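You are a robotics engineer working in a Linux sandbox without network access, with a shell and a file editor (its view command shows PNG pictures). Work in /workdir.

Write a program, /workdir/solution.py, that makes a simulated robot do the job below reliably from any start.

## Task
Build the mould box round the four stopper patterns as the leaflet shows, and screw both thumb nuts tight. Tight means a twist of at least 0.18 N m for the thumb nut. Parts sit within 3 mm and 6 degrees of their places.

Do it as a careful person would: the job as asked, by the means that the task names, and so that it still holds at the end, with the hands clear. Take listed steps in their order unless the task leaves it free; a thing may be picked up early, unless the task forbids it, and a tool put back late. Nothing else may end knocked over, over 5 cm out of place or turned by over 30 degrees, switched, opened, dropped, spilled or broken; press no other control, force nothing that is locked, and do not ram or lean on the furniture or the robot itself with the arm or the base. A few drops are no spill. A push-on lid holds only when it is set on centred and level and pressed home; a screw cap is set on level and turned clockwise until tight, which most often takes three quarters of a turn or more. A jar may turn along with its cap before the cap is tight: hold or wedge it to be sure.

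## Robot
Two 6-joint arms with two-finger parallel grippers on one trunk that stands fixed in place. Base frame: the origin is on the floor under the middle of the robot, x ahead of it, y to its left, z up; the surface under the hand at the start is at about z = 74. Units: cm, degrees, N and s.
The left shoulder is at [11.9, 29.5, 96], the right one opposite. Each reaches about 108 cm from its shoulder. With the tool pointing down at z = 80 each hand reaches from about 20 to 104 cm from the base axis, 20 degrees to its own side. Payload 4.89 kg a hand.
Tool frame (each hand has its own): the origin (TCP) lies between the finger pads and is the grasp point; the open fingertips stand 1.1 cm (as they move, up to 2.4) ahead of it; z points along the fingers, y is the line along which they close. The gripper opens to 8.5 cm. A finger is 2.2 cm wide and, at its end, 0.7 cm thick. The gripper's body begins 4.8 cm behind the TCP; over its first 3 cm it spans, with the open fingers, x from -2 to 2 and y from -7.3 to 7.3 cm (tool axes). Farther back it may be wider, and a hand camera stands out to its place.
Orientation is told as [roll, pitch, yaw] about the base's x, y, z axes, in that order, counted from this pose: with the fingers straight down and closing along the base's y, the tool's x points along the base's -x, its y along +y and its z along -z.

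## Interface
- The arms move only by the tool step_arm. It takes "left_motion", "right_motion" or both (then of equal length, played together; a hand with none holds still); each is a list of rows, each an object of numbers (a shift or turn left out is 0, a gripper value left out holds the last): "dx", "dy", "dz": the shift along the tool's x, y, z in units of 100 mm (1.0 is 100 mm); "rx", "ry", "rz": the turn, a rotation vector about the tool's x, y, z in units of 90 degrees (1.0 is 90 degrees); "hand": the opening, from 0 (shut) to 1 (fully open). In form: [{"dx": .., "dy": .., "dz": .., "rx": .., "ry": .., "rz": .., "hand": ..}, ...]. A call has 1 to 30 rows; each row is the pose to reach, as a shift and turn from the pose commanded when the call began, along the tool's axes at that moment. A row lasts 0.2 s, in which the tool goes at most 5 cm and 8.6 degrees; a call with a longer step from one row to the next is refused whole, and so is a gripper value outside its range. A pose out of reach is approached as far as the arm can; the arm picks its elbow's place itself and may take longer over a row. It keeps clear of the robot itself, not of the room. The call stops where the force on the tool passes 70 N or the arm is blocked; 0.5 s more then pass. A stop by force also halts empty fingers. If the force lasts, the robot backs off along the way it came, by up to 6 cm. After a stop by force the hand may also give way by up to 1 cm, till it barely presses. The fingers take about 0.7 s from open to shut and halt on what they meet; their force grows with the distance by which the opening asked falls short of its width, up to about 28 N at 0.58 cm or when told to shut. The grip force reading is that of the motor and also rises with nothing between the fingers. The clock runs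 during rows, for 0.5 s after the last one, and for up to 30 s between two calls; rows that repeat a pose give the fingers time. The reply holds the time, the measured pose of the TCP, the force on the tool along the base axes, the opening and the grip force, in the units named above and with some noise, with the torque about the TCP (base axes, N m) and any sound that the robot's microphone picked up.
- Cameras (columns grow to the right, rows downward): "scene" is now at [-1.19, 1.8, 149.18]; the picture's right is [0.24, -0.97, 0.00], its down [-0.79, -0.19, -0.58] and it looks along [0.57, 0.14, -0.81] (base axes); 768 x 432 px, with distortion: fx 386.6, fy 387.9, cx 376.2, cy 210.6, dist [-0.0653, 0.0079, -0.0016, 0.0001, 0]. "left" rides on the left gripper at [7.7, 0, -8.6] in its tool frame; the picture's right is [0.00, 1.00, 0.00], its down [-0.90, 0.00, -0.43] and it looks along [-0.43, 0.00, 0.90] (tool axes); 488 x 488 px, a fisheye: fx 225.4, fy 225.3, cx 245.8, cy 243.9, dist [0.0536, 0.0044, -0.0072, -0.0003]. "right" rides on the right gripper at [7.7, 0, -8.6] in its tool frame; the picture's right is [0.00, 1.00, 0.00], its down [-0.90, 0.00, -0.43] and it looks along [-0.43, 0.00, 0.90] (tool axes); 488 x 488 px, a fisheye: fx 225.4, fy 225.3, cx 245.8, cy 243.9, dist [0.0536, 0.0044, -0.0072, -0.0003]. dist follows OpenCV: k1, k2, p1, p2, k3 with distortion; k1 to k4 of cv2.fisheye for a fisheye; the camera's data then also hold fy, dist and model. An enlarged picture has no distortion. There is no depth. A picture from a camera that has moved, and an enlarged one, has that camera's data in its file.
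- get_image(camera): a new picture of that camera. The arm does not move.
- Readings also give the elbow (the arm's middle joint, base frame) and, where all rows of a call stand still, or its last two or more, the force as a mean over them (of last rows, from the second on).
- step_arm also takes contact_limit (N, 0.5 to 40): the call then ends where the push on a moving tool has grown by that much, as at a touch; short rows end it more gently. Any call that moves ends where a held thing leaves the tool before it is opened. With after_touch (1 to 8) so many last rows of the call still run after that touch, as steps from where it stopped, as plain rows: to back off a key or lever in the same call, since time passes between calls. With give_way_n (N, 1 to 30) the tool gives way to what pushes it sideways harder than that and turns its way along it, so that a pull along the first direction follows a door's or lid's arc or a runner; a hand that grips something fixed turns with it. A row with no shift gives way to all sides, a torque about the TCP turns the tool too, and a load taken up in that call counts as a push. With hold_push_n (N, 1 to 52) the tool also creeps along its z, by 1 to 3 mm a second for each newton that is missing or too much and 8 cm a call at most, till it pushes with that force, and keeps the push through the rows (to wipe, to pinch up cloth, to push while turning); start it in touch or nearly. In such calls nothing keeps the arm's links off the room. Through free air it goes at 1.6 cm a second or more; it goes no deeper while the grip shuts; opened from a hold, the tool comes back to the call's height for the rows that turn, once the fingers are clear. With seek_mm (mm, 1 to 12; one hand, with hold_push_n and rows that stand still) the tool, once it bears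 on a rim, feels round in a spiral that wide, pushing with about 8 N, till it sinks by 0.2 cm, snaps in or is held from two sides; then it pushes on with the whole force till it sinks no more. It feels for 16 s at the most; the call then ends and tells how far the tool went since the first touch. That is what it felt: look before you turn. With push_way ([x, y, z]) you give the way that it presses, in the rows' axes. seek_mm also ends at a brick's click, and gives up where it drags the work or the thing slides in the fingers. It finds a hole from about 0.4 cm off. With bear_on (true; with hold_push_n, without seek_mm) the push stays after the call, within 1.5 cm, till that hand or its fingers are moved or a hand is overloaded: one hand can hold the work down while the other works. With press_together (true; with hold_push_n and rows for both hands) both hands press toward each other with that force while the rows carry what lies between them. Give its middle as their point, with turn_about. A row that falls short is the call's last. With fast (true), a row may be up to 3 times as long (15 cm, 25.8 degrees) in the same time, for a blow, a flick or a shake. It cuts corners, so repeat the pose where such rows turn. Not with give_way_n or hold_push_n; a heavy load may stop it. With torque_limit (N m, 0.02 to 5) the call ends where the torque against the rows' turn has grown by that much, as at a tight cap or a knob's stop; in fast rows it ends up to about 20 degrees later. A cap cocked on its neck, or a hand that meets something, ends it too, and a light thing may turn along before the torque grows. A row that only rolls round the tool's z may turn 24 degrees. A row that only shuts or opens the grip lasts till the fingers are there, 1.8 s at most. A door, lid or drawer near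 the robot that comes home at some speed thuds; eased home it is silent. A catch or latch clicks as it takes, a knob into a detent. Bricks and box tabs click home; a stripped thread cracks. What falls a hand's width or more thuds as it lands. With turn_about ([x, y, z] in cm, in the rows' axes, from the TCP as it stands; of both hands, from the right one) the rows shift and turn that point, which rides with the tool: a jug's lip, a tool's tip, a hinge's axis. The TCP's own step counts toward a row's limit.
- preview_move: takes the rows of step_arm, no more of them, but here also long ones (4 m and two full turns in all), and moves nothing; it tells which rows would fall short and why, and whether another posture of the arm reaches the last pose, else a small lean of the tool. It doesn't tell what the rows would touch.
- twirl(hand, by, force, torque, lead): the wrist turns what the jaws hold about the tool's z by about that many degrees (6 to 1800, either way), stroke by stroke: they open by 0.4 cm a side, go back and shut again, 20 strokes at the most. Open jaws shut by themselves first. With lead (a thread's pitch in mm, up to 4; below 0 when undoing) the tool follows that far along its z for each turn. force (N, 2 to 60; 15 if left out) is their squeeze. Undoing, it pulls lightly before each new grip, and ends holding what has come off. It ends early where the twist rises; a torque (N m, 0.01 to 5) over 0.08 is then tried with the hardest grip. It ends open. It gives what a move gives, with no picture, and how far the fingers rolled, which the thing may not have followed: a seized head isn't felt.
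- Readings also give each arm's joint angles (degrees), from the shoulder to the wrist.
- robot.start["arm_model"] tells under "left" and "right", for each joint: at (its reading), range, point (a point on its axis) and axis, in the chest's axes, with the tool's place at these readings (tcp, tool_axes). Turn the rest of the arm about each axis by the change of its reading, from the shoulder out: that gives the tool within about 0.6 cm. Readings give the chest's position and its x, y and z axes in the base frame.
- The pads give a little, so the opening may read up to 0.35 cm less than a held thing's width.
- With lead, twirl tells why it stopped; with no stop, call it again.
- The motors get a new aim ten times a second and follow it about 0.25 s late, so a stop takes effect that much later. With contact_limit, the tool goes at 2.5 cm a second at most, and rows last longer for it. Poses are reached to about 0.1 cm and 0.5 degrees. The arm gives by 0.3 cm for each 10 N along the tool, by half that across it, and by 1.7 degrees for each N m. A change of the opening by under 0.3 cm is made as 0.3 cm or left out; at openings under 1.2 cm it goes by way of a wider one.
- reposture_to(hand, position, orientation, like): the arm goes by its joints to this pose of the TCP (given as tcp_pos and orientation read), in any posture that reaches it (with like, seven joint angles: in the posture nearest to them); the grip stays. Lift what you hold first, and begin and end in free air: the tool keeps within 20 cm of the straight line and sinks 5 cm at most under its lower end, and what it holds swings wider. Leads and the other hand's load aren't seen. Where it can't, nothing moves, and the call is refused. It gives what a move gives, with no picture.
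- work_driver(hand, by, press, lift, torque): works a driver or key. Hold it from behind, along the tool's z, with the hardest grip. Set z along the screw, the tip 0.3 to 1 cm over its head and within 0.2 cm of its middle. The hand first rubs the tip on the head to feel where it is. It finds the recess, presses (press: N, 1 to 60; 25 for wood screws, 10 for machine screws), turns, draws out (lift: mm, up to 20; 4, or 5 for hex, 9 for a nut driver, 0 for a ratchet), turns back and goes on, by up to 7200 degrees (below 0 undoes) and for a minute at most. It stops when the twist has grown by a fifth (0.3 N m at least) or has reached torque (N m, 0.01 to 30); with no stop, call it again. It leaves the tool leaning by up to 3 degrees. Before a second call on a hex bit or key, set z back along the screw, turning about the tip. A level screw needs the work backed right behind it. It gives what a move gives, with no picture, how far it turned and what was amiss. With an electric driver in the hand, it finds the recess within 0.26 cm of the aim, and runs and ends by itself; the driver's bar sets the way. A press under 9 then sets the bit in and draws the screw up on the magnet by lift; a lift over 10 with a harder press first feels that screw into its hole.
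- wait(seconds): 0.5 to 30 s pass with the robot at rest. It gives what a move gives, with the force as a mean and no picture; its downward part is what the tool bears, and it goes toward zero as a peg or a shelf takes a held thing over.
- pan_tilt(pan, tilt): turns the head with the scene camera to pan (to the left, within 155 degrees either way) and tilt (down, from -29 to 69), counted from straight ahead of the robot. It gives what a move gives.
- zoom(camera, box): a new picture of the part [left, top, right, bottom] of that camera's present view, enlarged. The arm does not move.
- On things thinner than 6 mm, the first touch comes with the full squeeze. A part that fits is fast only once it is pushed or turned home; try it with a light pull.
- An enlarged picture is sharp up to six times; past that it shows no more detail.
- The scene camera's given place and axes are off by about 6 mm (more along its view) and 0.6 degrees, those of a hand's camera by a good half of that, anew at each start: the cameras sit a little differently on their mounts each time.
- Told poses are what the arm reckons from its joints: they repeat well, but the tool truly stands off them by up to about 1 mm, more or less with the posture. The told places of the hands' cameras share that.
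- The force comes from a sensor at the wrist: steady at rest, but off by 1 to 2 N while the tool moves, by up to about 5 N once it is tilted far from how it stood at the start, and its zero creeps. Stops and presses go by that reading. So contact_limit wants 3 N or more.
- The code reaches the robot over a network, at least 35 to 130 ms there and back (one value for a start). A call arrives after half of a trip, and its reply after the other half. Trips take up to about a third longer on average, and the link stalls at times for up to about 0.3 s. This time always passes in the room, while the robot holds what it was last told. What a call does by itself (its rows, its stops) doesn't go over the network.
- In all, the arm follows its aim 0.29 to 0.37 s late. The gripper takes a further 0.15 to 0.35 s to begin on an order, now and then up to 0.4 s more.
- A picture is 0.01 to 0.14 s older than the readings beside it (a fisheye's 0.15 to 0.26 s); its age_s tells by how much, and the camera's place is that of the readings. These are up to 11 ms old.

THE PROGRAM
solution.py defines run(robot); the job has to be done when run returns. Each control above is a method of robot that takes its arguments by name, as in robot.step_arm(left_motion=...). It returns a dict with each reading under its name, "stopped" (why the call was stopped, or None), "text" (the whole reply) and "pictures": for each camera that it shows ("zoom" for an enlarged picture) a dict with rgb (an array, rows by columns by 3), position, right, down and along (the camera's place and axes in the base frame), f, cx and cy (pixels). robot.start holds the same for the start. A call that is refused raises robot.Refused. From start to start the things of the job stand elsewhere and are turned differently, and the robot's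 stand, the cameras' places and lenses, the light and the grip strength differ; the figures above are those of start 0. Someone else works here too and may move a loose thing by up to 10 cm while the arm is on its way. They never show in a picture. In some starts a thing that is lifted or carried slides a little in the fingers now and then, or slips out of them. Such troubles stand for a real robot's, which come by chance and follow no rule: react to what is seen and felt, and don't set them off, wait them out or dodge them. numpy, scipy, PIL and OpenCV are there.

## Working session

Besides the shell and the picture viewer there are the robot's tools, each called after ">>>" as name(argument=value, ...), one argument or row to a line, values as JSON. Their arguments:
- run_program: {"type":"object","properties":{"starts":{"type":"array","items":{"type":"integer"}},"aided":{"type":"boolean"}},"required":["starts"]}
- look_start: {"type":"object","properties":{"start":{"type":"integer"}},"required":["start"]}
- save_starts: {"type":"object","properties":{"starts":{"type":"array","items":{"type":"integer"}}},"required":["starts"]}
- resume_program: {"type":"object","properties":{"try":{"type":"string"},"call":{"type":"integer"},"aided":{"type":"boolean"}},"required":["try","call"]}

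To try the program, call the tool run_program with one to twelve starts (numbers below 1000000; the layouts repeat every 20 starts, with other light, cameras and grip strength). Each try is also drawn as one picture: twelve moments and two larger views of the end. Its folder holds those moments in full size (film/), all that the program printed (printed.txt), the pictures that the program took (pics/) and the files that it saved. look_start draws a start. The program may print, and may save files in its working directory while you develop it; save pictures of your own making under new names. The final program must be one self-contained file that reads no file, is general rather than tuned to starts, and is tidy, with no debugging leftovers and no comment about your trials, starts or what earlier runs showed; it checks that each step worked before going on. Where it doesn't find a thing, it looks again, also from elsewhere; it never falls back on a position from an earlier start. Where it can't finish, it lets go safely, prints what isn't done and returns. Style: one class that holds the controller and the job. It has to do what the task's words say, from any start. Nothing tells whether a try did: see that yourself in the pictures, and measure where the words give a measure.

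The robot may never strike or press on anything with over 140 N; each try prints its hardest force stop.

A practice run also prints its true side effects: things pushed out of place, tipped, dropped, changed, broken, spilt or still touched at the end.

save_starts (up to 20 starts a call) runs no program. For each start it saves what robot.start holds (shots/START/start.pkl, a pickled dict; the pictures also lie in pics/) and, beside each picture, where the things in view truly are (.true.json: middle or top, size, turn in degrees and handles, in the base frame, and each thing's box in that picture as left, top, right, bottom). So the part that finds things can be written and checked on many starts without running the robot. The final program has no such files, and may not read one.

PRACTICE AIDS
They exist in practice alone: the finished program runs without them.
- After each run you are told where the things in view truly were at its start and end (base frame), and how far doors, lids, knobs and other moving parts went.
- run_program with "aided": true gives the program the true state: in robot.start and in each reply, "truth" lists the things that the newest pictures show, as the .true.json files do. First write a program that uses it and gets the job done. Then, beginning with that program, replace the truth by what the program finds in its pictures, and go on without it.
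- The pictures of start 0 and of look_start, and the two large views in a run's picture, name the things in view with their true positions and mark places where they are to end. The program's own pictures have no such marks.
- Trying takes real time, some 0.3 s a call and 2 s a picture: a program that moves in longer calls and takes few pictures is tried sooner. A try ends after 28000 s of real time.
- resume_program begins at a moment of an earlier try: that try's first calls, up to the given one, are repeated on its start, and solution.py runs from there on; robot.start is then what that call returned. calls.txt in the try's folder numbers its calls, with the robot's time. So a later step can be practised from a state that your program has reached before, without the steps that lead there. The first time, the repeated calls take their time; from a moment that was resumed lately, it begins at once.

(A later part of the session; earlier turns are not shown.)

```bash
cd /workdir && sed -n 730,1021p src/a_core.py
```

```text
    def misses(guess):
        found = []
        for group, view, points, normals, edges, weight in sightings:
            plate = pose(guess[9:].reshape(-1, 3)[group]) @ frame @ upright(*guess[6:8], 0, guess[8])
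            trial = SimpleNamespace(sight=inverse(view.told @ nudge(guess[:6])), focal=view.focal, centre=view.centre)
            found.append(((edges - project(trial, carry(plate, points))) * normals).sum(1)[weight > 0.3])
        return np.concatenate(found)

    guess = np.zeros(9 + 3 * len(groups))
    for scale in (5.0, 0.4):
        guess = least_squares(lambda step: np.r_[scale * np.arcsinh(misses(step) / scale), 2 * step[:6],
                                                 15 * step[9:]], guess).x
    agreed = np.abs(misses(guess)) < 1.0
    return guess[:6], frame @ upright(*guess[6:8], 0, guess[8]), agreed.sum() / max(len(agreed), 100)


def ring_colours(views, frame):
    """How well each ring of the plate (rows) shows each pattern's colour (columns)."""
    shares = np.zeros((len(RING_X), len(PATTERNS)))
    for row, x in enumerate(RING_X):
        spots = [(view, project(view, carry(frame, circle(1.0, DECK, x)))[None]) for view in views]
        shown = sum(pick_pixels(view.free, spot).sum() for view, spot in spots)
        for column, colour in enumerate(PATTERNS):
            shares[row, column] = sum(pick_pixels(colour_score(view, colour) * view.free, spot).sum()
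                                      for view, spot in spots) / max(shown, 20)
    return shares


def read_rings(views, frame):
    """The colours of the plate's rings, along its x."""
    colours = [list(PATTERNS)[column] for column in ring_colours(views, frame).argmax(1)]
    if len(set(colours)) < len(PATTERNS):
        raise LookupError("the rings of the base plate could not be told apart")
    return colours


# ---------------------------------------------------------------------- maps of the table

CELL = 0.3
MAP_X, MAP_Y = np.arange(18, 122, CELL), np.arange(-66, 80, CELL)
MAP_ORIGIN = np.array([MAP_X[0], MAP_Y[0]])
LEVELS = np.array([1.3, 1.95, 2.3, 3.3, 4.7, 6.1, 7.1, 8.6, 9.8, 11, 13, 15, 17, 20, 23, 26, 29, 60])


def from_above(view, image, z):
    """A picture laid out on the map's cells as if all that it shows were at the level z."""
    lens = np.array([[view.focal, 0, view.centre[0]], [0, view.focal, view.centre[1]], [0, 0, 1]])
    cells = np.array([[0, CELL, MAP_X[0]], [CELL, 0, MAP_Y[0]], [0, 0, z], [0, 0, 1]])
    warp = lens @ view.sight[:3] @ cells
    ahead = warp[2, 0] * np.arange(len(MAP_Y)) + warp[2, 1] * np.arange(len(MAP_X))[:, None] + warp[2, 2] > 1
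    return ahead * cv2.warpPerspective(image, warp, (len(MAP_Y), len(MAP_X)),
                                       flags=cv2.INTER_LINEAR | cv2.WARP_INVERSE_MAP)


def colour_map(views, colour, levels):
    """For each cell, the share of the views that show the colour there at the levels."""
    total, count = np.zeros((2, len(MAP_X), len(MAP_Y)), np.float32)
    for view in views:
        for z in levels:
            total += from_above(view, colour_score(view, colour) * view.free, z)
            count += from_above(view, view.free, z)
    return total / np.maximum(count, 0.7 * len(levels))


def footprint(solids, margin=0.0):
    """The map's cells under the solids (base frame)."""
    mask = paint(np.zeros((len(MAP_X), len(MAP_Y)), np.uint8),
                 [((solid[:, :2] - MAP_ORIGIN) / CELL)[:, ::-1] for solid in solids])
    size = 2 * int(round(margin / CELL)) + 1
    return cv2.dilate(mask, cv2.getStructuringElement(cv2.MORPH_ELLIPSE, (size, size))) > 0


def candidates(views, kind, count, where=None):
    """The upright poses on the table at which the views best show a part's colour and plan."""
    foot = TABLE + kind.foot
    evidence = colour_map(views, kind.colour, foot + kind.height * np.array([0.45, 0.7, 0.95]))
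    half = int(np.hypot(*kind.half) / CELL + 5)
    best, best_yaw = np.full(evidence.shape, -1.0, np.float32), np.zeros(evidence.shape)
    for yaw in np.arange(0, 180, 2.5) if kind.fold == 180 else [0.0]:
        plan = [(solid[:, :2] / CELL + half)[:, ::-1] for solid in placed(kind, upright(0, 0, 0, yaw))]
        inside = paint(np.zeros((2 * half + 1,) * 2, np.uint8), plan)
        around = cv2.dilate(inside, np.ones((9, 9))) - cv2.dilate(inside, np.ones((3, 3)))
        response = cv2.filter2D(evidence, -1, (inside / inside.sum() - around / around.sum()).astype(np.float32))
        best_yaw[response > best] = yaw
        best = np.maximum(best, response)
    if where is not None:
        best[~where] = -1
    found = []
    while len(found) < count and best.max() > 0.1:
        i, j = np.unravel_index(best.argmax(), best.shape)
        found.append(upright(MAP_X[i], MAP_Y[j], foot, best_yaw[i, j]))
        best[footprint(placed(kind, found[-1]), 1.0)] = -1
    return found


def confirm(views, kind, frame, slack=0.5):
    """How well the views together show the part near the pose, and the pose they agree on."""
    best, yaws = (0.0, frame), {45: range(-18, 19, 9), 90: range(-45, 45, 15), 180: (-2, -1, 0, 1, 2)}
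    for yaw in yaws.get(kind.fold, [0]) if tilt_of(frame) < 10 else [0]:
        trial = frame @ upright(0, 0, 0, yaw)
        hits = sorted(filter(None, (match(view, kind, trial, slack) for view in views)), key=lambda hit: -hit[0])
        hits = hits[:int(np.ceil(0.75 * len(hits)))]
        if hits and np.mean([hit[0] for hit in hits]) > best[0]:
            place = np.median([hit[1][:3, 3] for hit in hits], axis=0)
            best = (float(np.mean([hit[0] for hit in hits])), pose(place, trial[:3, :3]))
    return best


def carve(views, known):
    """The height of what stands on the table besides the known solids.

    A place is empty down to the lowest level through which the views see the table. What
    hides the table up to its far edge is a leaflet that leans back, and then comes the wall."""
    height = np.full((len(MAP_X), len(MAP_Y)), 8.5, np.float32)
    bare = [np.maximum(colour_score(view, "table"), cover(view, known)) * view.free for view in views]
    for z in (6.0, 4.6, 3.2, 2.2, 1.2, 0.0):
        clear = sum(from_above(view, image, TABLE + z) for view, image in zip(views, bare))
        seen = sum(from_above(view, view.free, TABLE + z) for view in views)
        height[clear > np.clip(0.35 * seen, 0.5, 2.2)] = z
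    height = ndimage.grey_opening(height, 3)
    patches, _ = ndimage.label(ndimage.binary_opening(height == 0, np.ones((7, 7))))
    table = patches == np.bincount(patches[patches > 0]).argmax()
    far = np.where(table, MAP_X[:, None], -np.inf).max(0)
    behind = MAP_X[:, None] - np.maximum(far, 60)
    height = np.where(behind > 0, np.clip(2.6 * behind, 8.5, 29), height)
    height[MAP_X > np.percentile(far[far > 0], 85) + CELL] = 60
    return height


def relief(height, solids):
    """For each of the LEVELS, how far each cell is from anything that rises over the level below."""
    height = height.copy()
    for solid in solids:
        height[footprint([solid]) & (height < solid[:, 2].max() - TABLE)] = solid[:, 2].max() - TABLE
    return np.array([CELL * (cv2.distanceTransform((height <= level).astype(np.uint8), cv2.DIST_L2, 5) - 0.5)
                     for level in np.r_[0.1, LEVELS[:-1]]])


def clearance(ranges, points):
    """How far each point keeps off the things in a relief."""
    cells = np.round((points[:, :2] - MAP_ORIGIN) / CELL).astype(int)
    rows, columns = np.clip(cells, 0, np.subtract(ranges.shape[1:], 1)).T
    return np.maximum(ranges[:, rows, columns], points[:, 2] - TABLE - LEVELS[:, None]).min(0)


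def arm_clearance(ranges, side, tool, points):
    """How far the wrist and the points (tool frame) keep off the things in a relief, and the hand off the table."""
    joints, spread = posture(side, tool).joints, carry(tool, points)
    return min(clearance(ranges, spread).min(), clearance(ranges, joints).min() - 6,
               spread[points[:, 2] < -3, 2].min() - TABLE, joints[:, 2].min() - 6 - TABLE)


def best_route(ranges, side, start, goal, points):
    """The lowest route on which the points (tool frame) pass over all loose things and keep off the rest."""
    floor = max(TABLE + 11.4 - (points @ tool[2, :3]).min() for tool in (start, goal))
    routes = []
    for lift, back in product((0, 3, 7, 12, 18), (0, 8, 20)):
        path = route(side, start, goal, max(floor, min(start[2, 3], goal[2, 3])) + lift, back)
        rooms = np.array([arm_clearance(ranges, side, tool, points) for tool in path])
        routes.append((5 * (np.maximum(2.5 - rooms, 0) ** 3).sum() + lift / 10 + back / 10, path))
        if rooms.min() > 2.0:
            break
    return min(routes, key=lambda option: option[0])[1]


def make_view(picture, tone, opening, correction):
    """A picture with its camera, its colours against the table's tone and the hand masked out."""
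    told = camera_pose(picture)
    log = np.log(cv2.GaussianBlur(picture["rgb"].astype(np.float32), (0, 0), 0.9) + 6)
    tones = (log[..., 0] - log[..., 1] - float(tone[0]) + 0.19, log[..., 2] - log[..., 1] - float(tone[1]) - 0.18,
             log[..., 1] - float(tone[2]))
    view = SimpleNamespace(told=told, sight=inverse(told @ nudge(correction)), tool=told @ inverse(MOUNT),
                           focal=picture["f"], centre=np.array([picture["cx"], picture["cy"]]) - 0.5,
                           rgb=picture["rgb"], light=np.exp(tone[2]), tones=tones, scores={},
                           free=np.pad(np.ones(np.subtract(log.shape[:2], 4), np.float32), 2))
    return hide(view, [carry(view.tool, solid) for solid in finger_solids(opening) + [PALM]])


def camera_pose(picture):
    left, _, right = np.linalg.svd(np.array([picture[axis] for axis in ("right", "down", "along")]).T)
    return pose(picture["position"], left @ right)


def find_parts(views, wanted, taken):
    """The loose parts that the views show outside the taken solids, the likeliest of each kind first."""
    bare = colour_map(views, "table", [TABLE])
    parts, where = [], ~footprint(taken, 0.5)
    for kind in LOOSE_KINDS:
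        found = []
        for frame in candidates(views, kind, wanted[kind.name] + 6, where) if wanted[kind.name] else []:
            quality, frame = confirm(views, kind, frame)
            solids = placed(kind, frame)
            around = footprint(solids, 3.0) & ~footprint(solids, 1.0)
            quality *= 0.5 + 0.5 * ramp(bare[around].sum() / max(around.sum(), 1), 0.1, 0.45)
            if quality > 0.3:
                found.append(SimpleNamespace(kind=kind, pose=frame, quality=quality))
        found.sort(key=lambda part: -part.quality)
        for part in found[:wanted[kind.name]]:
            where &= ~footprint(placed(kind, part.pose), 0.7)
            parts.append(part)
        for view in views:
            view.scores.pop(kind.colour, None)
    return parts


def find_rack(views, taken):
    """The rack's solids and the walls in its slots, of which either outer row may hold the short ones."""
    fits = []
    for frame, yaw in product(candidates(views, RACKED, 2, ~footprint(taken, 5.0)), (0, 180)):
        frame = frame @ upright(0, 0, 0, yaw)
        near = [view for view in views if match(view, RACKED, frame, 0.1)]
        for search in (0.8, 0.3):
            frame, support = fit(near, RACKED, frame, (0.5, 0.5, 0, 0, 0, 3), search)
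        fits.append((support, frame))
    support, frame = max(fits, key=lambda option: option[0], default=(0, None))
    if support < 0.5:
        return [], []
    return [carry(frame, RACK)], [SimpleNamespace(kind=kind, pose=frame @ pose((x, y, 0))) for kind, x, y in SLOTS]


def patches(views, kind, count, where):
    """The places on the table at which the views best show a patch of a part's colour and size."""
    evidence = colour_map(views, kind.colour, TABLE + np.array([0.4, 1.2, 2.2]))
    reach = min(kind.size, 4.0) / CELL
    response = ndimage.gaussian_filter(evidence, 0.6 * reach) - ndimage.gaussian_filter(evidence, 1.8 * reach)
    response[~where] = 0
    peaks = np.argwhere((response == ndimage.maximum_filter(response, int(2 * reach) + 3)) & (response > 0.03))
    return [MAP_ORIGIN + CELL * peak for peak in sorted(peaks, key=lambda peak: -response[tuple(peak)])[:count]]


def triangulate(views, kind, frame, slack):
    """How well the views show the part turned as in the pose, and the pose shifted to where their rays meet."""
    curvature, qualities = 0.002 * np.eye(3), []
    pull = curvature @ middle_of(kind, frame)
    for view in views:
        hit = match(view, kind, frame, slack)
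        if hit and hit[0] > 0:
            eye = inverse(view.sight)[:3, 3]
            ray = middle_of(kind, hit[1]) - eye
            across = hit[0] ** 2 * (np.eye(3) - np.outer(ray, ray) / (ray @ ray))
            curvature, pull = curvature + across, pull + across @ eye
            qualities.append(hit[0])
    shift = np.linalg.solve(curvature, pull) - middle_of(kind, frame)
    return sum(qualities) / max(len(views), 1), pose(shift) @ frame


def lying_poses(views, kind, place):
    """For each of a part's rests, the poses near a place that fit the views best."""
    slack, poses = 1.2 + kind.size / 3, []
    for tilt in kind.rests:
        plain = not kind.fold and tilt in (0, 180)
        period = kind.fold if tilt in (0, 180) else 180 if kind.ends_alike and tilt == 90 else 360
        trials = [triangulate(views, kind, on_table(kind, upright(*place, 0, yaw) @ turned(kind, (tilt, 0, 0))), slack)
                  for yaw in ([0] if plain else np.arange(0, period, min(50 / kind.size, 15)))]
        best = max(range(len(trials)), key=lambda index: trials[index][0])
        poses.append(trials[best])
        if period == 360:
            poses.append(trials[(best + len(trials) // 2) % len(trials)])
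    return [frame for quality, frame in poses if quality > max(0.15, 0.6 * max(pair[0] for pair in poses))]


def nearest_views(views, place):
    """The four nearest of the views that show a place on the table."""
    ring = circle(1, TABLE + 1, *place[:2])
    showing = [view for view in views if pick_pixels(view.free, project(view, ring)[None]).any()]
    return sorted(showing, key=lambda view: np.linalg.norm(inverse(view.sight)[:3, 3] - ring[0]))[:4]


def rate(views, kind, frame, reach):
    """Fits a guess at a fallen part to the nearest views. Gives a score, whether that is enough, and the pose."""
    near = nearest_views(views, middle_of(kind, frame))
    if heights(kind, frame).min() < TABLE + 0.8 and not kind.flat:
        frame, spread = on_table(kind, frame), (0.5, 0.5, 0.03, 1.0, 1.0, 10)
    else:
        spread = (0.5, 0.5, 0.5, 8, 8, 8)
    frame, _ = fit(near, kind, frame, spread, search=0.7, base_axes=True)
    frame, support = fit_along(near, kind, frame, spread, reach, base_axes=True)
    quality = np.mean([hit[0] for hit in (match(view, kind, frame, 0.05) for view in near) if hit] or [0])
    aloft = heights(kind, frame).min() - TABLE
    dev.log("   rest", kind.name, middle_of(kind, frame), "tilt", tilt_of(frame), "yaw", yaw_of(frame), "aloft", aloft, "q", quality, "sup", support)  # DEV
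    return quality + support, quality > 0.35 and support > 0.45 + 0.2 * kind.flat and -0.5 < aloft < 9, frame


def locate(views, kind, where, guesses):
    """The pose of a part that may have fallen, within some cells of the map, or None if the views show none."""
    trials = guesses + (candidates(views, kind, 2, where) if kind.flat else [])
    for place in patches(views, kind, 4, where):
        trials += lying_poses(nearest_views(views, place), kind, place)
    rated = sorted((rate(views, kind, frame, 0) for frame in trials), key=lambda option: -option[0])
    if kind.flat:
        rated += [rate(views, kind, frame, 3.0) for _, _, frame in rated[:3]]
    return max((option for option in rated if option[1]), key=lambda option: option[0], default=[None])[-1]
```

```bash
cd /workdir && sed -n 1,390p src/b_job.py
```

```text
# ---------------------------------------------------------------------- the job

SURVEY_LANES = {"left": (54, 34, 14), "right": (-42, -23, -4)}
SURVEY_STOPS = ((44, 0), (61, 0), (77, 0), (80, 20))    # x and lean
SURVEY_Z = 108.0
CLEAR_Z = TABLE + 11.5      # over every loose thing
ROW_UNITS = np.array([10, 10, 10, 90, 90, 90])
PLAY = np.array([0.1, 0.1, 0.1, 0.35, 0.35, 0.35])
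GAPE = 1.4                  # how much wider than a part the fingers open
PITCH = 1.0                 # mm, of the studs' thread
RUN_DOWN = 1850             # how far a started nut turns till it is just short of the bar
SNUG, FIRM, TIGHT = 0.06, 0.21, 0.26    # N m
MOVES_PER_STEP, REPEATS = 36, 5         # how long a step is tried, and how often through the same trouble
PLUMB = SimpleNamespace(edgewise=False, steps=0, slant=0, pitch=0)


class MouldBuilder:
    """The controller of the two arms, and the job that it does with them.

    One arm works at a time while the other is parked. A step that goes wrong raises
    RuntimeError, or LookupError where a thing is not where it was seen last."""

    def __init__(self, robot):
        self.robot, self.now = robot, robot.start
        self.side = "right"
        self.lens = {side: robot.start["pictures"][side] for side in SIDES}
        self.bias = {side: np.zeros(3) for side in SIDES}
        self.aim = {side: self.tool(side) for side in SIDES}
        self.correction = {side: np.zeros(6) for side in SIDES}
        self.tone = {side: np.array([0.19, -0.18, 4.5]) for side in SIDES}
        self.plate = self.height = self.held = None
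        self.work = None        # the part that the hand has gone for, till it is seen in its seat or set down
        self.steps, self.seats, self.parts, self.rack, self.failed_grips = [], [], [], [], []
        self.tight = False

    # ------------------------------------------------------------------ moving

    def tool(self, side=None):
        side = side or self.side
        axes = Rotation.from_euler("xyz", self.now[f"{side}_orientation"], degrees=True).as_matrix()
        return pose(self.now[f"{side}_tcp_pos"] + self.bias[side], axes @ TOOL_DOWN)

    def opening(self):
        return self.now[f"{self.side}_gripper_width"]

    def take(self, reply, aim=None):
        """Takes in a reply. Rows count from the commanded pose, which the arm is within its play of."""
        start, self.now = self.tool()[:3, 3], reply
        if aim is None or reply["stopped"]:
            self.aim[self.side] = self.tool()
        else:
            miss = step_of(inverse(aim) @ self.tool())
            self.aim[self.side] = nudge(step_of(aim @ nudge(miss - 0.7 * np.clip(miss, -PLAY, PLAY))))
        if self.held:
            way = self.tool()[:3, 3] - start
            self.work.trail = start + way * max(0.5, 1 - 6 / (np.linalg.norm(way) + 1e-6))
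            if self.opening() < max(self.held.width - 0.7, 0.2) or "left the tool" in (reply["stopped"] or ""):
                self.held = None
                raise LookupError(f"the {self.work.kind.name} slipped out of the fingers")
        return reply["stopped"]

    def step(self, shifts, opening=None, **options):
        """One call of step_arm, with a row for each shift of the commanded pose."""
        rows = [dict(zip(("dx", "dy", "dz", "rx", "ry", "rz"), (step_of(shift) / ROW_UNITS).tolist()))
                for shift in shifts]
        if opening is not None:
            rows[0]["hand"] = float(np.clip(opening / WIDE_OPEN, 0, 1))
        reply = self.robot.step_arm(**{f"{self.side}_motion": rows}, **options)
        dev.step(self, reply, len(rows), options, self.aim[self.side] @ shifts[-1])  # DEV
        return self.take(reply, None if "hold_push_n" in options else self.aim[self.side] @ shifts[-1])

    def follow(self, path, opening=None, rest=0, **options):
        """Takes the tool through the poses and rests at the last. Tells why it stopped short, if so."""
        path = list(path) + [path[-1]] * rest
        while path:
            aim = self.aim[self.side]
            path[:1] = between(self.side, aim, path[0], stride=4.9)
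            shifts = list(takewhile(lambda shift: np.linalg.norm(turn_vector(shift)) < 165,
                                    (inverse(aim) @ tool for tool in path[:30])))
            stopped = self.step(shifts, opening, **options)
            if stopped:
                return stopped
            if np.linalg.norm((self.tool() - path[len(shifts) - 1])[:3, 3]) > 1.5:
                return "it fell short"
            del path[:len(shifts)]
        return None

    def move(self, goal, stride=4.0, **options):
        path = between(self.side, self.aim[self.side], goal, stride)
        return self.follow([pulled_in(self.side, tool) for tool in path], **options)

    def lift(self, height, stride=0.6, **options):
        return self.move(drawn_back(self.aim[self.side], height), stride, **options)

    def press(self, force, rows=6, **options):
        """Pushes straight down with a force."""
        self.step([pose()] * rows, hold_push_n=force, push_way=(-self.tool()[2, :3]).tolist(), **options)

    def set_opening(self, opening):
        self.step([pose()], opening)

    def built_solids(self):
        return placed(STUDS, self.plate) + [solid for seat in self.seats if seat.filled
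                                            for solid in placed(seat.kind, self.plate @ seat.pose)]

    def loose_solids(self, but=None):
        return [solid for part in self.parts if part is not but for solid in placed(part.kind, part.pose)]

    def held_solids(self):
        return placed(self.held.kind, self.tool() @ self.held.grip) if self.held else []

    def known_solids(self, but=None):
        return self.loose_solids(but) + self.built_solids() + placed(PLATE, self.plate) + self.rack

    def hand_and_load(self, opening):
        """Points all over the hand and what it holds, in the tool frame."""
        load = placed(self.held.kind, self.held.grip) if self.held else []
        return np.vstack([hand_points(round(opening + 0.3))] + [edge_points(solid) for solid in load])

    def travel(self, goal, opening=None):
        """Goes up, across and down to a pose by the lowest way that keeps off everything."""
        if self.height is None:
            path = route(self.side, self.aim[self.side], goal, SURVEY_Z, 0)
        else:
            path = best_route(relief(self.height, self.known_solids()), self.side, self.aim[self.side], goal,
                              self.hand_and_load(max(self.opening(), opening or 0)))
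        if opening is not None and self.tool()[2, 3] < CLEAR_Z + 2:
            rise = sum(gap(tool, path[0]) < 0.1 for tool in path)
            stopped = self.follow(path[:rise]) or self.follow(path[rise - 1:], opening, rest=3)
        else:
            stopped = self.follow(path, opening, rest=3)
        if stopped:
            raise RuntimeError(f"the {self.side} arm was stopped on its way: {stopped}")

    def park(self):
        self.travel(hand_pose((42, 62 * SIDES[self.side], SURVEY_Z), 0))

    def take_turn(self, side):
        if self.side != side:
            self.park()
        self.side = side

    # ------------------------------------------------------------------ looking

    def look(self, point, radius):
        """An enlarged view from the working hand of what lies within radius of a point."""
        lens = self.lens[self.side]
        x, y, z = carry(inverse(self.tool() @ MOUNT), point)
        angle = np.arctan2(np.hypot(x, y), z)
        middle = (lens["cx"], lens["cy"]) + lens["f"] * angle * np.array([x, y]) / max(np.hypot(x, y), 1e-6)
        half = int(np.clip(lens["f"] * np.arctan2(radius, np.linalg.norm([x, y, z])), 41, 125))
        left, top = (int(np.clip(place, half + 40, len(lens["rgb"]) - half - 40)) - half for place in middle)
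        box = [left, top, left + 2 * half, top + 2 * half]
        picture = self.robot.zoom(camera=self.side, box=box)["pictures"]["zoom"]
        tone = table_tone(picture["rgb"])
        if tone is not None:
            self.tone[self.side] = tone
        view = make_view(picture, self.tone[self.side], self.opening(), self.correction[self.side])
        drift = 0.15 * np.clip((view.tool - self.tool())[:3, 3], -0.2, 0.2)
        self.bias[self.side] += drift
        self.aim[self.side] = pose(drift) @ self.aim[self.side]
        dev.picture(self, view, picture)  # DEV
        return view

    def scan(self):
        """Views of the whole table, each arm's of its own half."""
        views = {side: [] for side in SIDES}
        for side in SIDES:
            self.take_turn(side)
            self.travel(hand_pose((SURVEY_STOPS[0][0], SURVEY_LANES[side][0], SURVEY_Z), 0), WIDE_OPEN)
            for lane, y in enumerate(SURVEY_LANES[side]):
                for x, lean in SURVEY_STOPS[::-1] if lane % 2 else SURVEY_STOPS:
                    if self.move(hand_pose((x, y, SURVEY_Z), 0, lean), rest=1) is None:
                        views[side].append(self.look((x + 3 + 0.8 * lean, y, TABLE), 30))
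        return views

    def views_round(self, point, radius):
        """Views of a place from four sides."""
        if not self.held and point[1] * SIDES[self.side] < -12:
            self.take_turn(other_side(self.side))
        views = []
        for i, j in QUARTERS:
            x = np.clip(point[0] + 7, 48, 68) + 9 * i
            self.travel(hand_pose((x, point[1] + 9 * j, TABLE + 27), 0, np.clip(1.5 * (point[0] - x), 0, 30)),
                        None if self.held else WIDE_OPEN)
            views.append(hide(self.look(point, radius), self.held_solids()))
        return views

    def survey(self):
        """Finds the plate, the loose parts and all else that stands on the table."""
        views = self.scan()
        everything = views["left"] + views["right"]
        found = candidates(everything, PLATE, 4)
        scores = [ring_colours(everything, frame).max(0).min() for frame in found]
        if max(scores, default=0) < 0.2:
            raise LookupError("the base plate was not found")
        self.plate = found[int(np.argmax(scores))]
        for side in reversed(SIDES):
            self.calibrate(side)
            for view in views[side]:
                view.sight = inverse(view.told @ nudge(self.correction[side]))
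        self.steps = leaflet(read_rings(everything, self.plate))
        self.seats = sum(self.steps, [])
        self.rack, walls = find_rack(everything, placed(PLATE, self.plate))
        wanted = Counter(seat.kind.name for seat in self.seats)
        self.parts = walls + find_parts(everything, wanted, placed(PLATE, self.plate) + self.rack)
        self.height = carve(everything, self.known_solids())
        dev.survey(self)  # DEV

    def calibrate(self, side):
        """Finds how the hand's camera sits, from views of the plate at several turns and places."""
        self.take_turn(side)
        middle, groups = carry(self.plate, (0, 0, DECK)), []
        heading = np.degrees(np.arctan2(middle[1] - 42 * SIDES[side], middle[0] - 6)) + 12 * SIDES[side]
        for shift, turns in (((0, 11, 31), [0]), ((0, 0, 31), (-120, 0, 120)), ((0, 0, 14), (120, 0, -120)),
                             ((0, -11, 31), [0])):
            groups.append([])
            for angle in turns:
                if self.move(hand_pose(middle + turn((0, 0, heading)) @ shift, heading + angle), rest=3) is None:
                    groups[-1].append(hide(self.look(middle, 15), placed(STUDS, self.plate)))
        correction, plate, support = calibrate(groups, self.plate)
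        dev.log("calibrated", side, correction, plate[:2, 3], yaw_of(plate), support)  # DEV
        if support < 0.6:
            raise LookupError("the base plate could not be measured")
        self.correction[side], self.plate = correction, plate

    def measure(self, part):
        """Measures a loose part from where the hand is. Tells whether it is about where it was thought to be."""
        kind, before = part.kind, part.pose
        view = self.look(middle_of(kind, before), max(6.5, kind.size + 2))
        others = [] if kind.flat else self.loose_solids() + self.built_solids()
        frame = remeasure(hide_nearer(view, others, middle_of(kind, before)), kind, before)
        if frame is None:
            raise LookupError(f"the {kind.name} is not where it was")
        part.pose = frame
        return (np.linalg.norm(middle_of(kind, before) - middle_of(kind, frame)) < 0.7
                and np.linalg.norm(turn_vector(inverse(before) @ frame)) < 8)

    def measure_plate(self, seat):
        """Measures the plate from over a seat. Tells whether it is about where it was."""
        middle = carry(self.plate, (0.6 * seat.pose[0, 3], 0.6 * seat.pose[1, 3], DECK))
        view = hide(self.look(middle, 14), self.built_solids() + self.held_solids())
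        level = upright(*self.plate[:2, 3], TABLE, yaw_of(self.plate))
        frame, support = fit([view], PLATE, level, (0.5, 0.5, 0.1, 0, 0, 2), search=0.5)
        dev.fit(self, "plate", view, PLATE, self.plate, frame, 0, support)  # DEV
        if support > 0.55:
            self.plate = frame
        return support > 0.55

    def find_plate_again(self):
        """Looks for the plate round where it was."""
        views, fits = self.views_round(self.plate[:3, 3], 24), []
        for frame in [self.plate] + candidates(views, PLATE, 3):
            frame = frame @ upright(0, 0, 0, 180 * (abs(wrap(yaw_of(frame) - yaw_of(self.plate))) > 90))
            for search in (1.5, 0.5):
                frame, support = fit(views, PLATE, frame, (2, 2, 0, 0, 0, 5), search)
            fits.append((support, frame))
        support, frame = max(fits, key=lambda option: option[0])
        dev.log("plate again", frame[:3, 3], yaw_of(frame), support)  # DEV
        if support < 0.3:
            raise LookupError("the base plate was not found again")
        self.plate = frame

    def find_again(self, kind, trail=None, guesses=()):
        """Looks for a part round where it was last, or else over the whole table, and tells whether it is found."""
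        def locate_in(views, likely):
            others = self.loose_solids() + self.built_solids() + placed(PLATE, self.plate) * (kind in WALLS)
            views = [hide(view, others) for view in views]
            return dev.located(self, views, kind, locate(views, kind, low, likely), low, likely)  # DEV
            return locate(views, kind, low, likely)

        low = ndimage.minimum_filter(self.height, 9) < 3
        for near in [trail, None][trail is None:]:
            frame = locate_in(sum(self.scan().values(), []) if near is None else self.views_round(near, 20), [*guesses])
            if frame is not None:
                frame = locate_in(self.views_round(middle_of(kind, frame), kind.size + 3), [frame])
            if frame is not None:
                self.note_part(kind, frame)
                return True
        return False

    def note_part(self, kind, frame):
        for seat in self.seats:
            if seat.kind is kind and is_home(kind, self.plate @ seat.pose, frame):
                seat.filled = True
                return
        self.parts.append(SimpleNamespace(kind=kind, pose=frame))

    def look_at_held(self):
        kind = self.held.kind
        if kind.flat and not self.held.edgewise:
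            return self.look(carry(self.tool(), (0.55 * kind.half[0], 0, 2)), 0.7 * kind.half[0] + 2)
        return self.look(middle_of(kind, self.tool() @ self.held.grip), max(4.0, kind.size + 0.5))

    def fit_held(self, view, guess, spread, search=0.35):
        """How the held part sits in the tool's frame, and the share of its edges that agree."""
        frame, support = fit_along([view], self.held.kind, view.tool @ guess, spread, search, search=search)
        dev.fit(self, "held", view, self.held.kind, view.tool @ guess, frame, 0, support)  # DEV
        return inverse(view.tool) @ frame, support

    def hold(self, grip, width, edgewise, askew):
        """Notes that the part in work is between the fingers."""
        self.held = SimpleNamespace(kind=self.work.kind, grip=grip, width=width, edgewise=edgewise, askew=askew)
        self.note_grip()

    def note_grip(self):
        """Measures the part between the fingers. Unless it is askew, it stands where its height is known."""
        held, view = self.held, self.look_at_held()
        spread = (0.2, 0.2, 0.1, 1.5, 1.5, 0.5) if held.askew else (0.2, 0.2, 0.003, 0.3, 0.1, 0.5)
        grip, support = self.fit_held(view, held.grip, spread)
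        if support > 0.5:
            held.grip = grip
        seen, _ = self.fit_held(view, held.grip, slide_spread(held.kind))
        off = step_of(inverse(held.grip) @ seen)
        held.seen = seen if np.linalg.norm(off[:3]) < 0.25 and np.linalg.norm(off[3:]) < 3 else held.grip

    def check_grip(self):
        """Follows up a slide of the held part in the fingers."""
        held, view, spread = self.held, self.look_at_held(), slide_spread(self.held.kind)
        _, still = fit([view], held.kind, view.tool @ held.seen, spread / 60, search=0.35)
        seen, support = self.fit_held(view, held.seen, spread)
        if support < 0.5:
            seen, support = max((seen, support), self.fit_held(view, held.seen, 3 * spread, search=1.0),
                                key=lambda option: option[1])
        if support > max(0.5, still + 0.2):
            dev.log("SLIDE", step_of(inverse(held.seen) @ seen), still, support)  # DEV
            held.askew |= tilt_of(inverse(held.seen) @ seen) > 2.5
            held.grip, held.seen = seen @ inverse(held.seen) @ held.grip, seen

    def inspect(self, seat):
        """Tells whether the part sits in its seat, looking from a second side if the first view leaves doubt."""
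        kind, frame, views = seat.kind, self.plate @ seat.pose, []
        for shift, play in ((None, 0.06), ((0, 6, 0), 0.2), ((0, -12, 0), 0.2)):
            if shift is None:
                self.lift(max(CLEAR_Z + 4 - self.tool()[2, 3], 4), stride=2, rest=3)
            else:
                self.travel(self.aim[self.side] @ pose(shift))
            views.append(self.look(middle_of(kind, frame), max(5.0, kind.size + 2)))
            seen, support = fit(views, kind, frame, (play, play, 0.4, 2, 2, 2 * bool(kind.fold)))
            dev.fit(self, "seated", views[-1], kind, frame, seen, 0, support)  # DEV
            if support > 0.6 and is_home(kind, frame, seen):
                return True
        return False

    # ------------------------------------------------------------------ planning

    def place_option(self, seat, side, grasp):
        """The cost, the pose on the plate and the pinch with which the arm best seats a part after a grasp.

        The pose is None where the part has to be laid down again first."""
        kind, options = seat.kind, []
        if grasp.edgewise:
            return (*self.place_option(seat, other_side(side), PLUMB)[:2], edge_pinch(kind))
        direct = grasp.steps == 0 and (seat.roomy or abs(grasp.pitch) + abs(grasp.slant) < 10)
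        for angle in seat.turns if direct else ():
            spot = seat.pose @ upright(0, 0, 0, angle)
            pinch = pinch_pose(kind, grasp.slant, grasp.pitch, seat.aside * spot[1, 0])
            tool = self.plate @ spot @ pinch
            if reachable(side, tool) and reachable(side, raised(tool, seat.depth + 4)):
                options.append((strain(side, tool), spot, pinch))
        return min(options, key=lambda option: option[0], default=(6, None, pinch_pose(kind, grasp.slant, grasp.pitch)))

    def plan(self, seat, parts):
        """The part, the arm and the grasp that have the most room and take the fewest steps, or None."""
        best, options = None, {}
        for part in parts:
            ranges = relief(self.height, self.known_solids(but=part))
            for grasp, side in product(grasps(part.kind, part.pose), SIDES):
                if best and best.cost < grasp.cost:
                    break
                key = (side, grasp.edgewise, grasp.slant, round(grasp.pitch))
                cost, spot, pinch = options[key] = options.get(key) or self.place_option(seat, side, grasp)
                _, tool = gripping_pose(part.kind, part.pose, grasp, pinch)
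                if reachable(side, tool) and reachable(side, raised(tool, 4)):
                    room = arm_clearance(ranges, side, tool, hand_points(round(grasp.width + GAPE, 1)))
                    failures = sum(gap(tool, other) < 2 and np.linalg.norm(turn_vector(inverse(tool) @ other)) < 25
                                   for other in self.failed_grips)
                    cost += grasp.cost + strain(side, tool) + crowding(room) + 0.3 * (side != self.side) + 4 * failures
                    if not best or cost < best.cost:
                        best = SimpleNamespace(seat=seat, part=part, side=side, grasp=grasp, pinch=pinch,
                                               spot=spot, room=room, cost=cost)
        if best: dev.log("plan", seat.kind.name, best.side, middle_of(seat.kind, best.part.pose), "pitch", best.grasp.pitch, "slant", best.grasp.slant, "edge", best.grasp.edgewise, "steps", best.grasp.steps, "room", best.room, "cost", best.cost, "direct", best.spot is not None)  # DEV
        return best

    def choose(self, seats):
        """The plan for the next of some seats. A part on the plate goes first, and one that is hemmed in last."""
        plans = []
        for seat in seats:
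```

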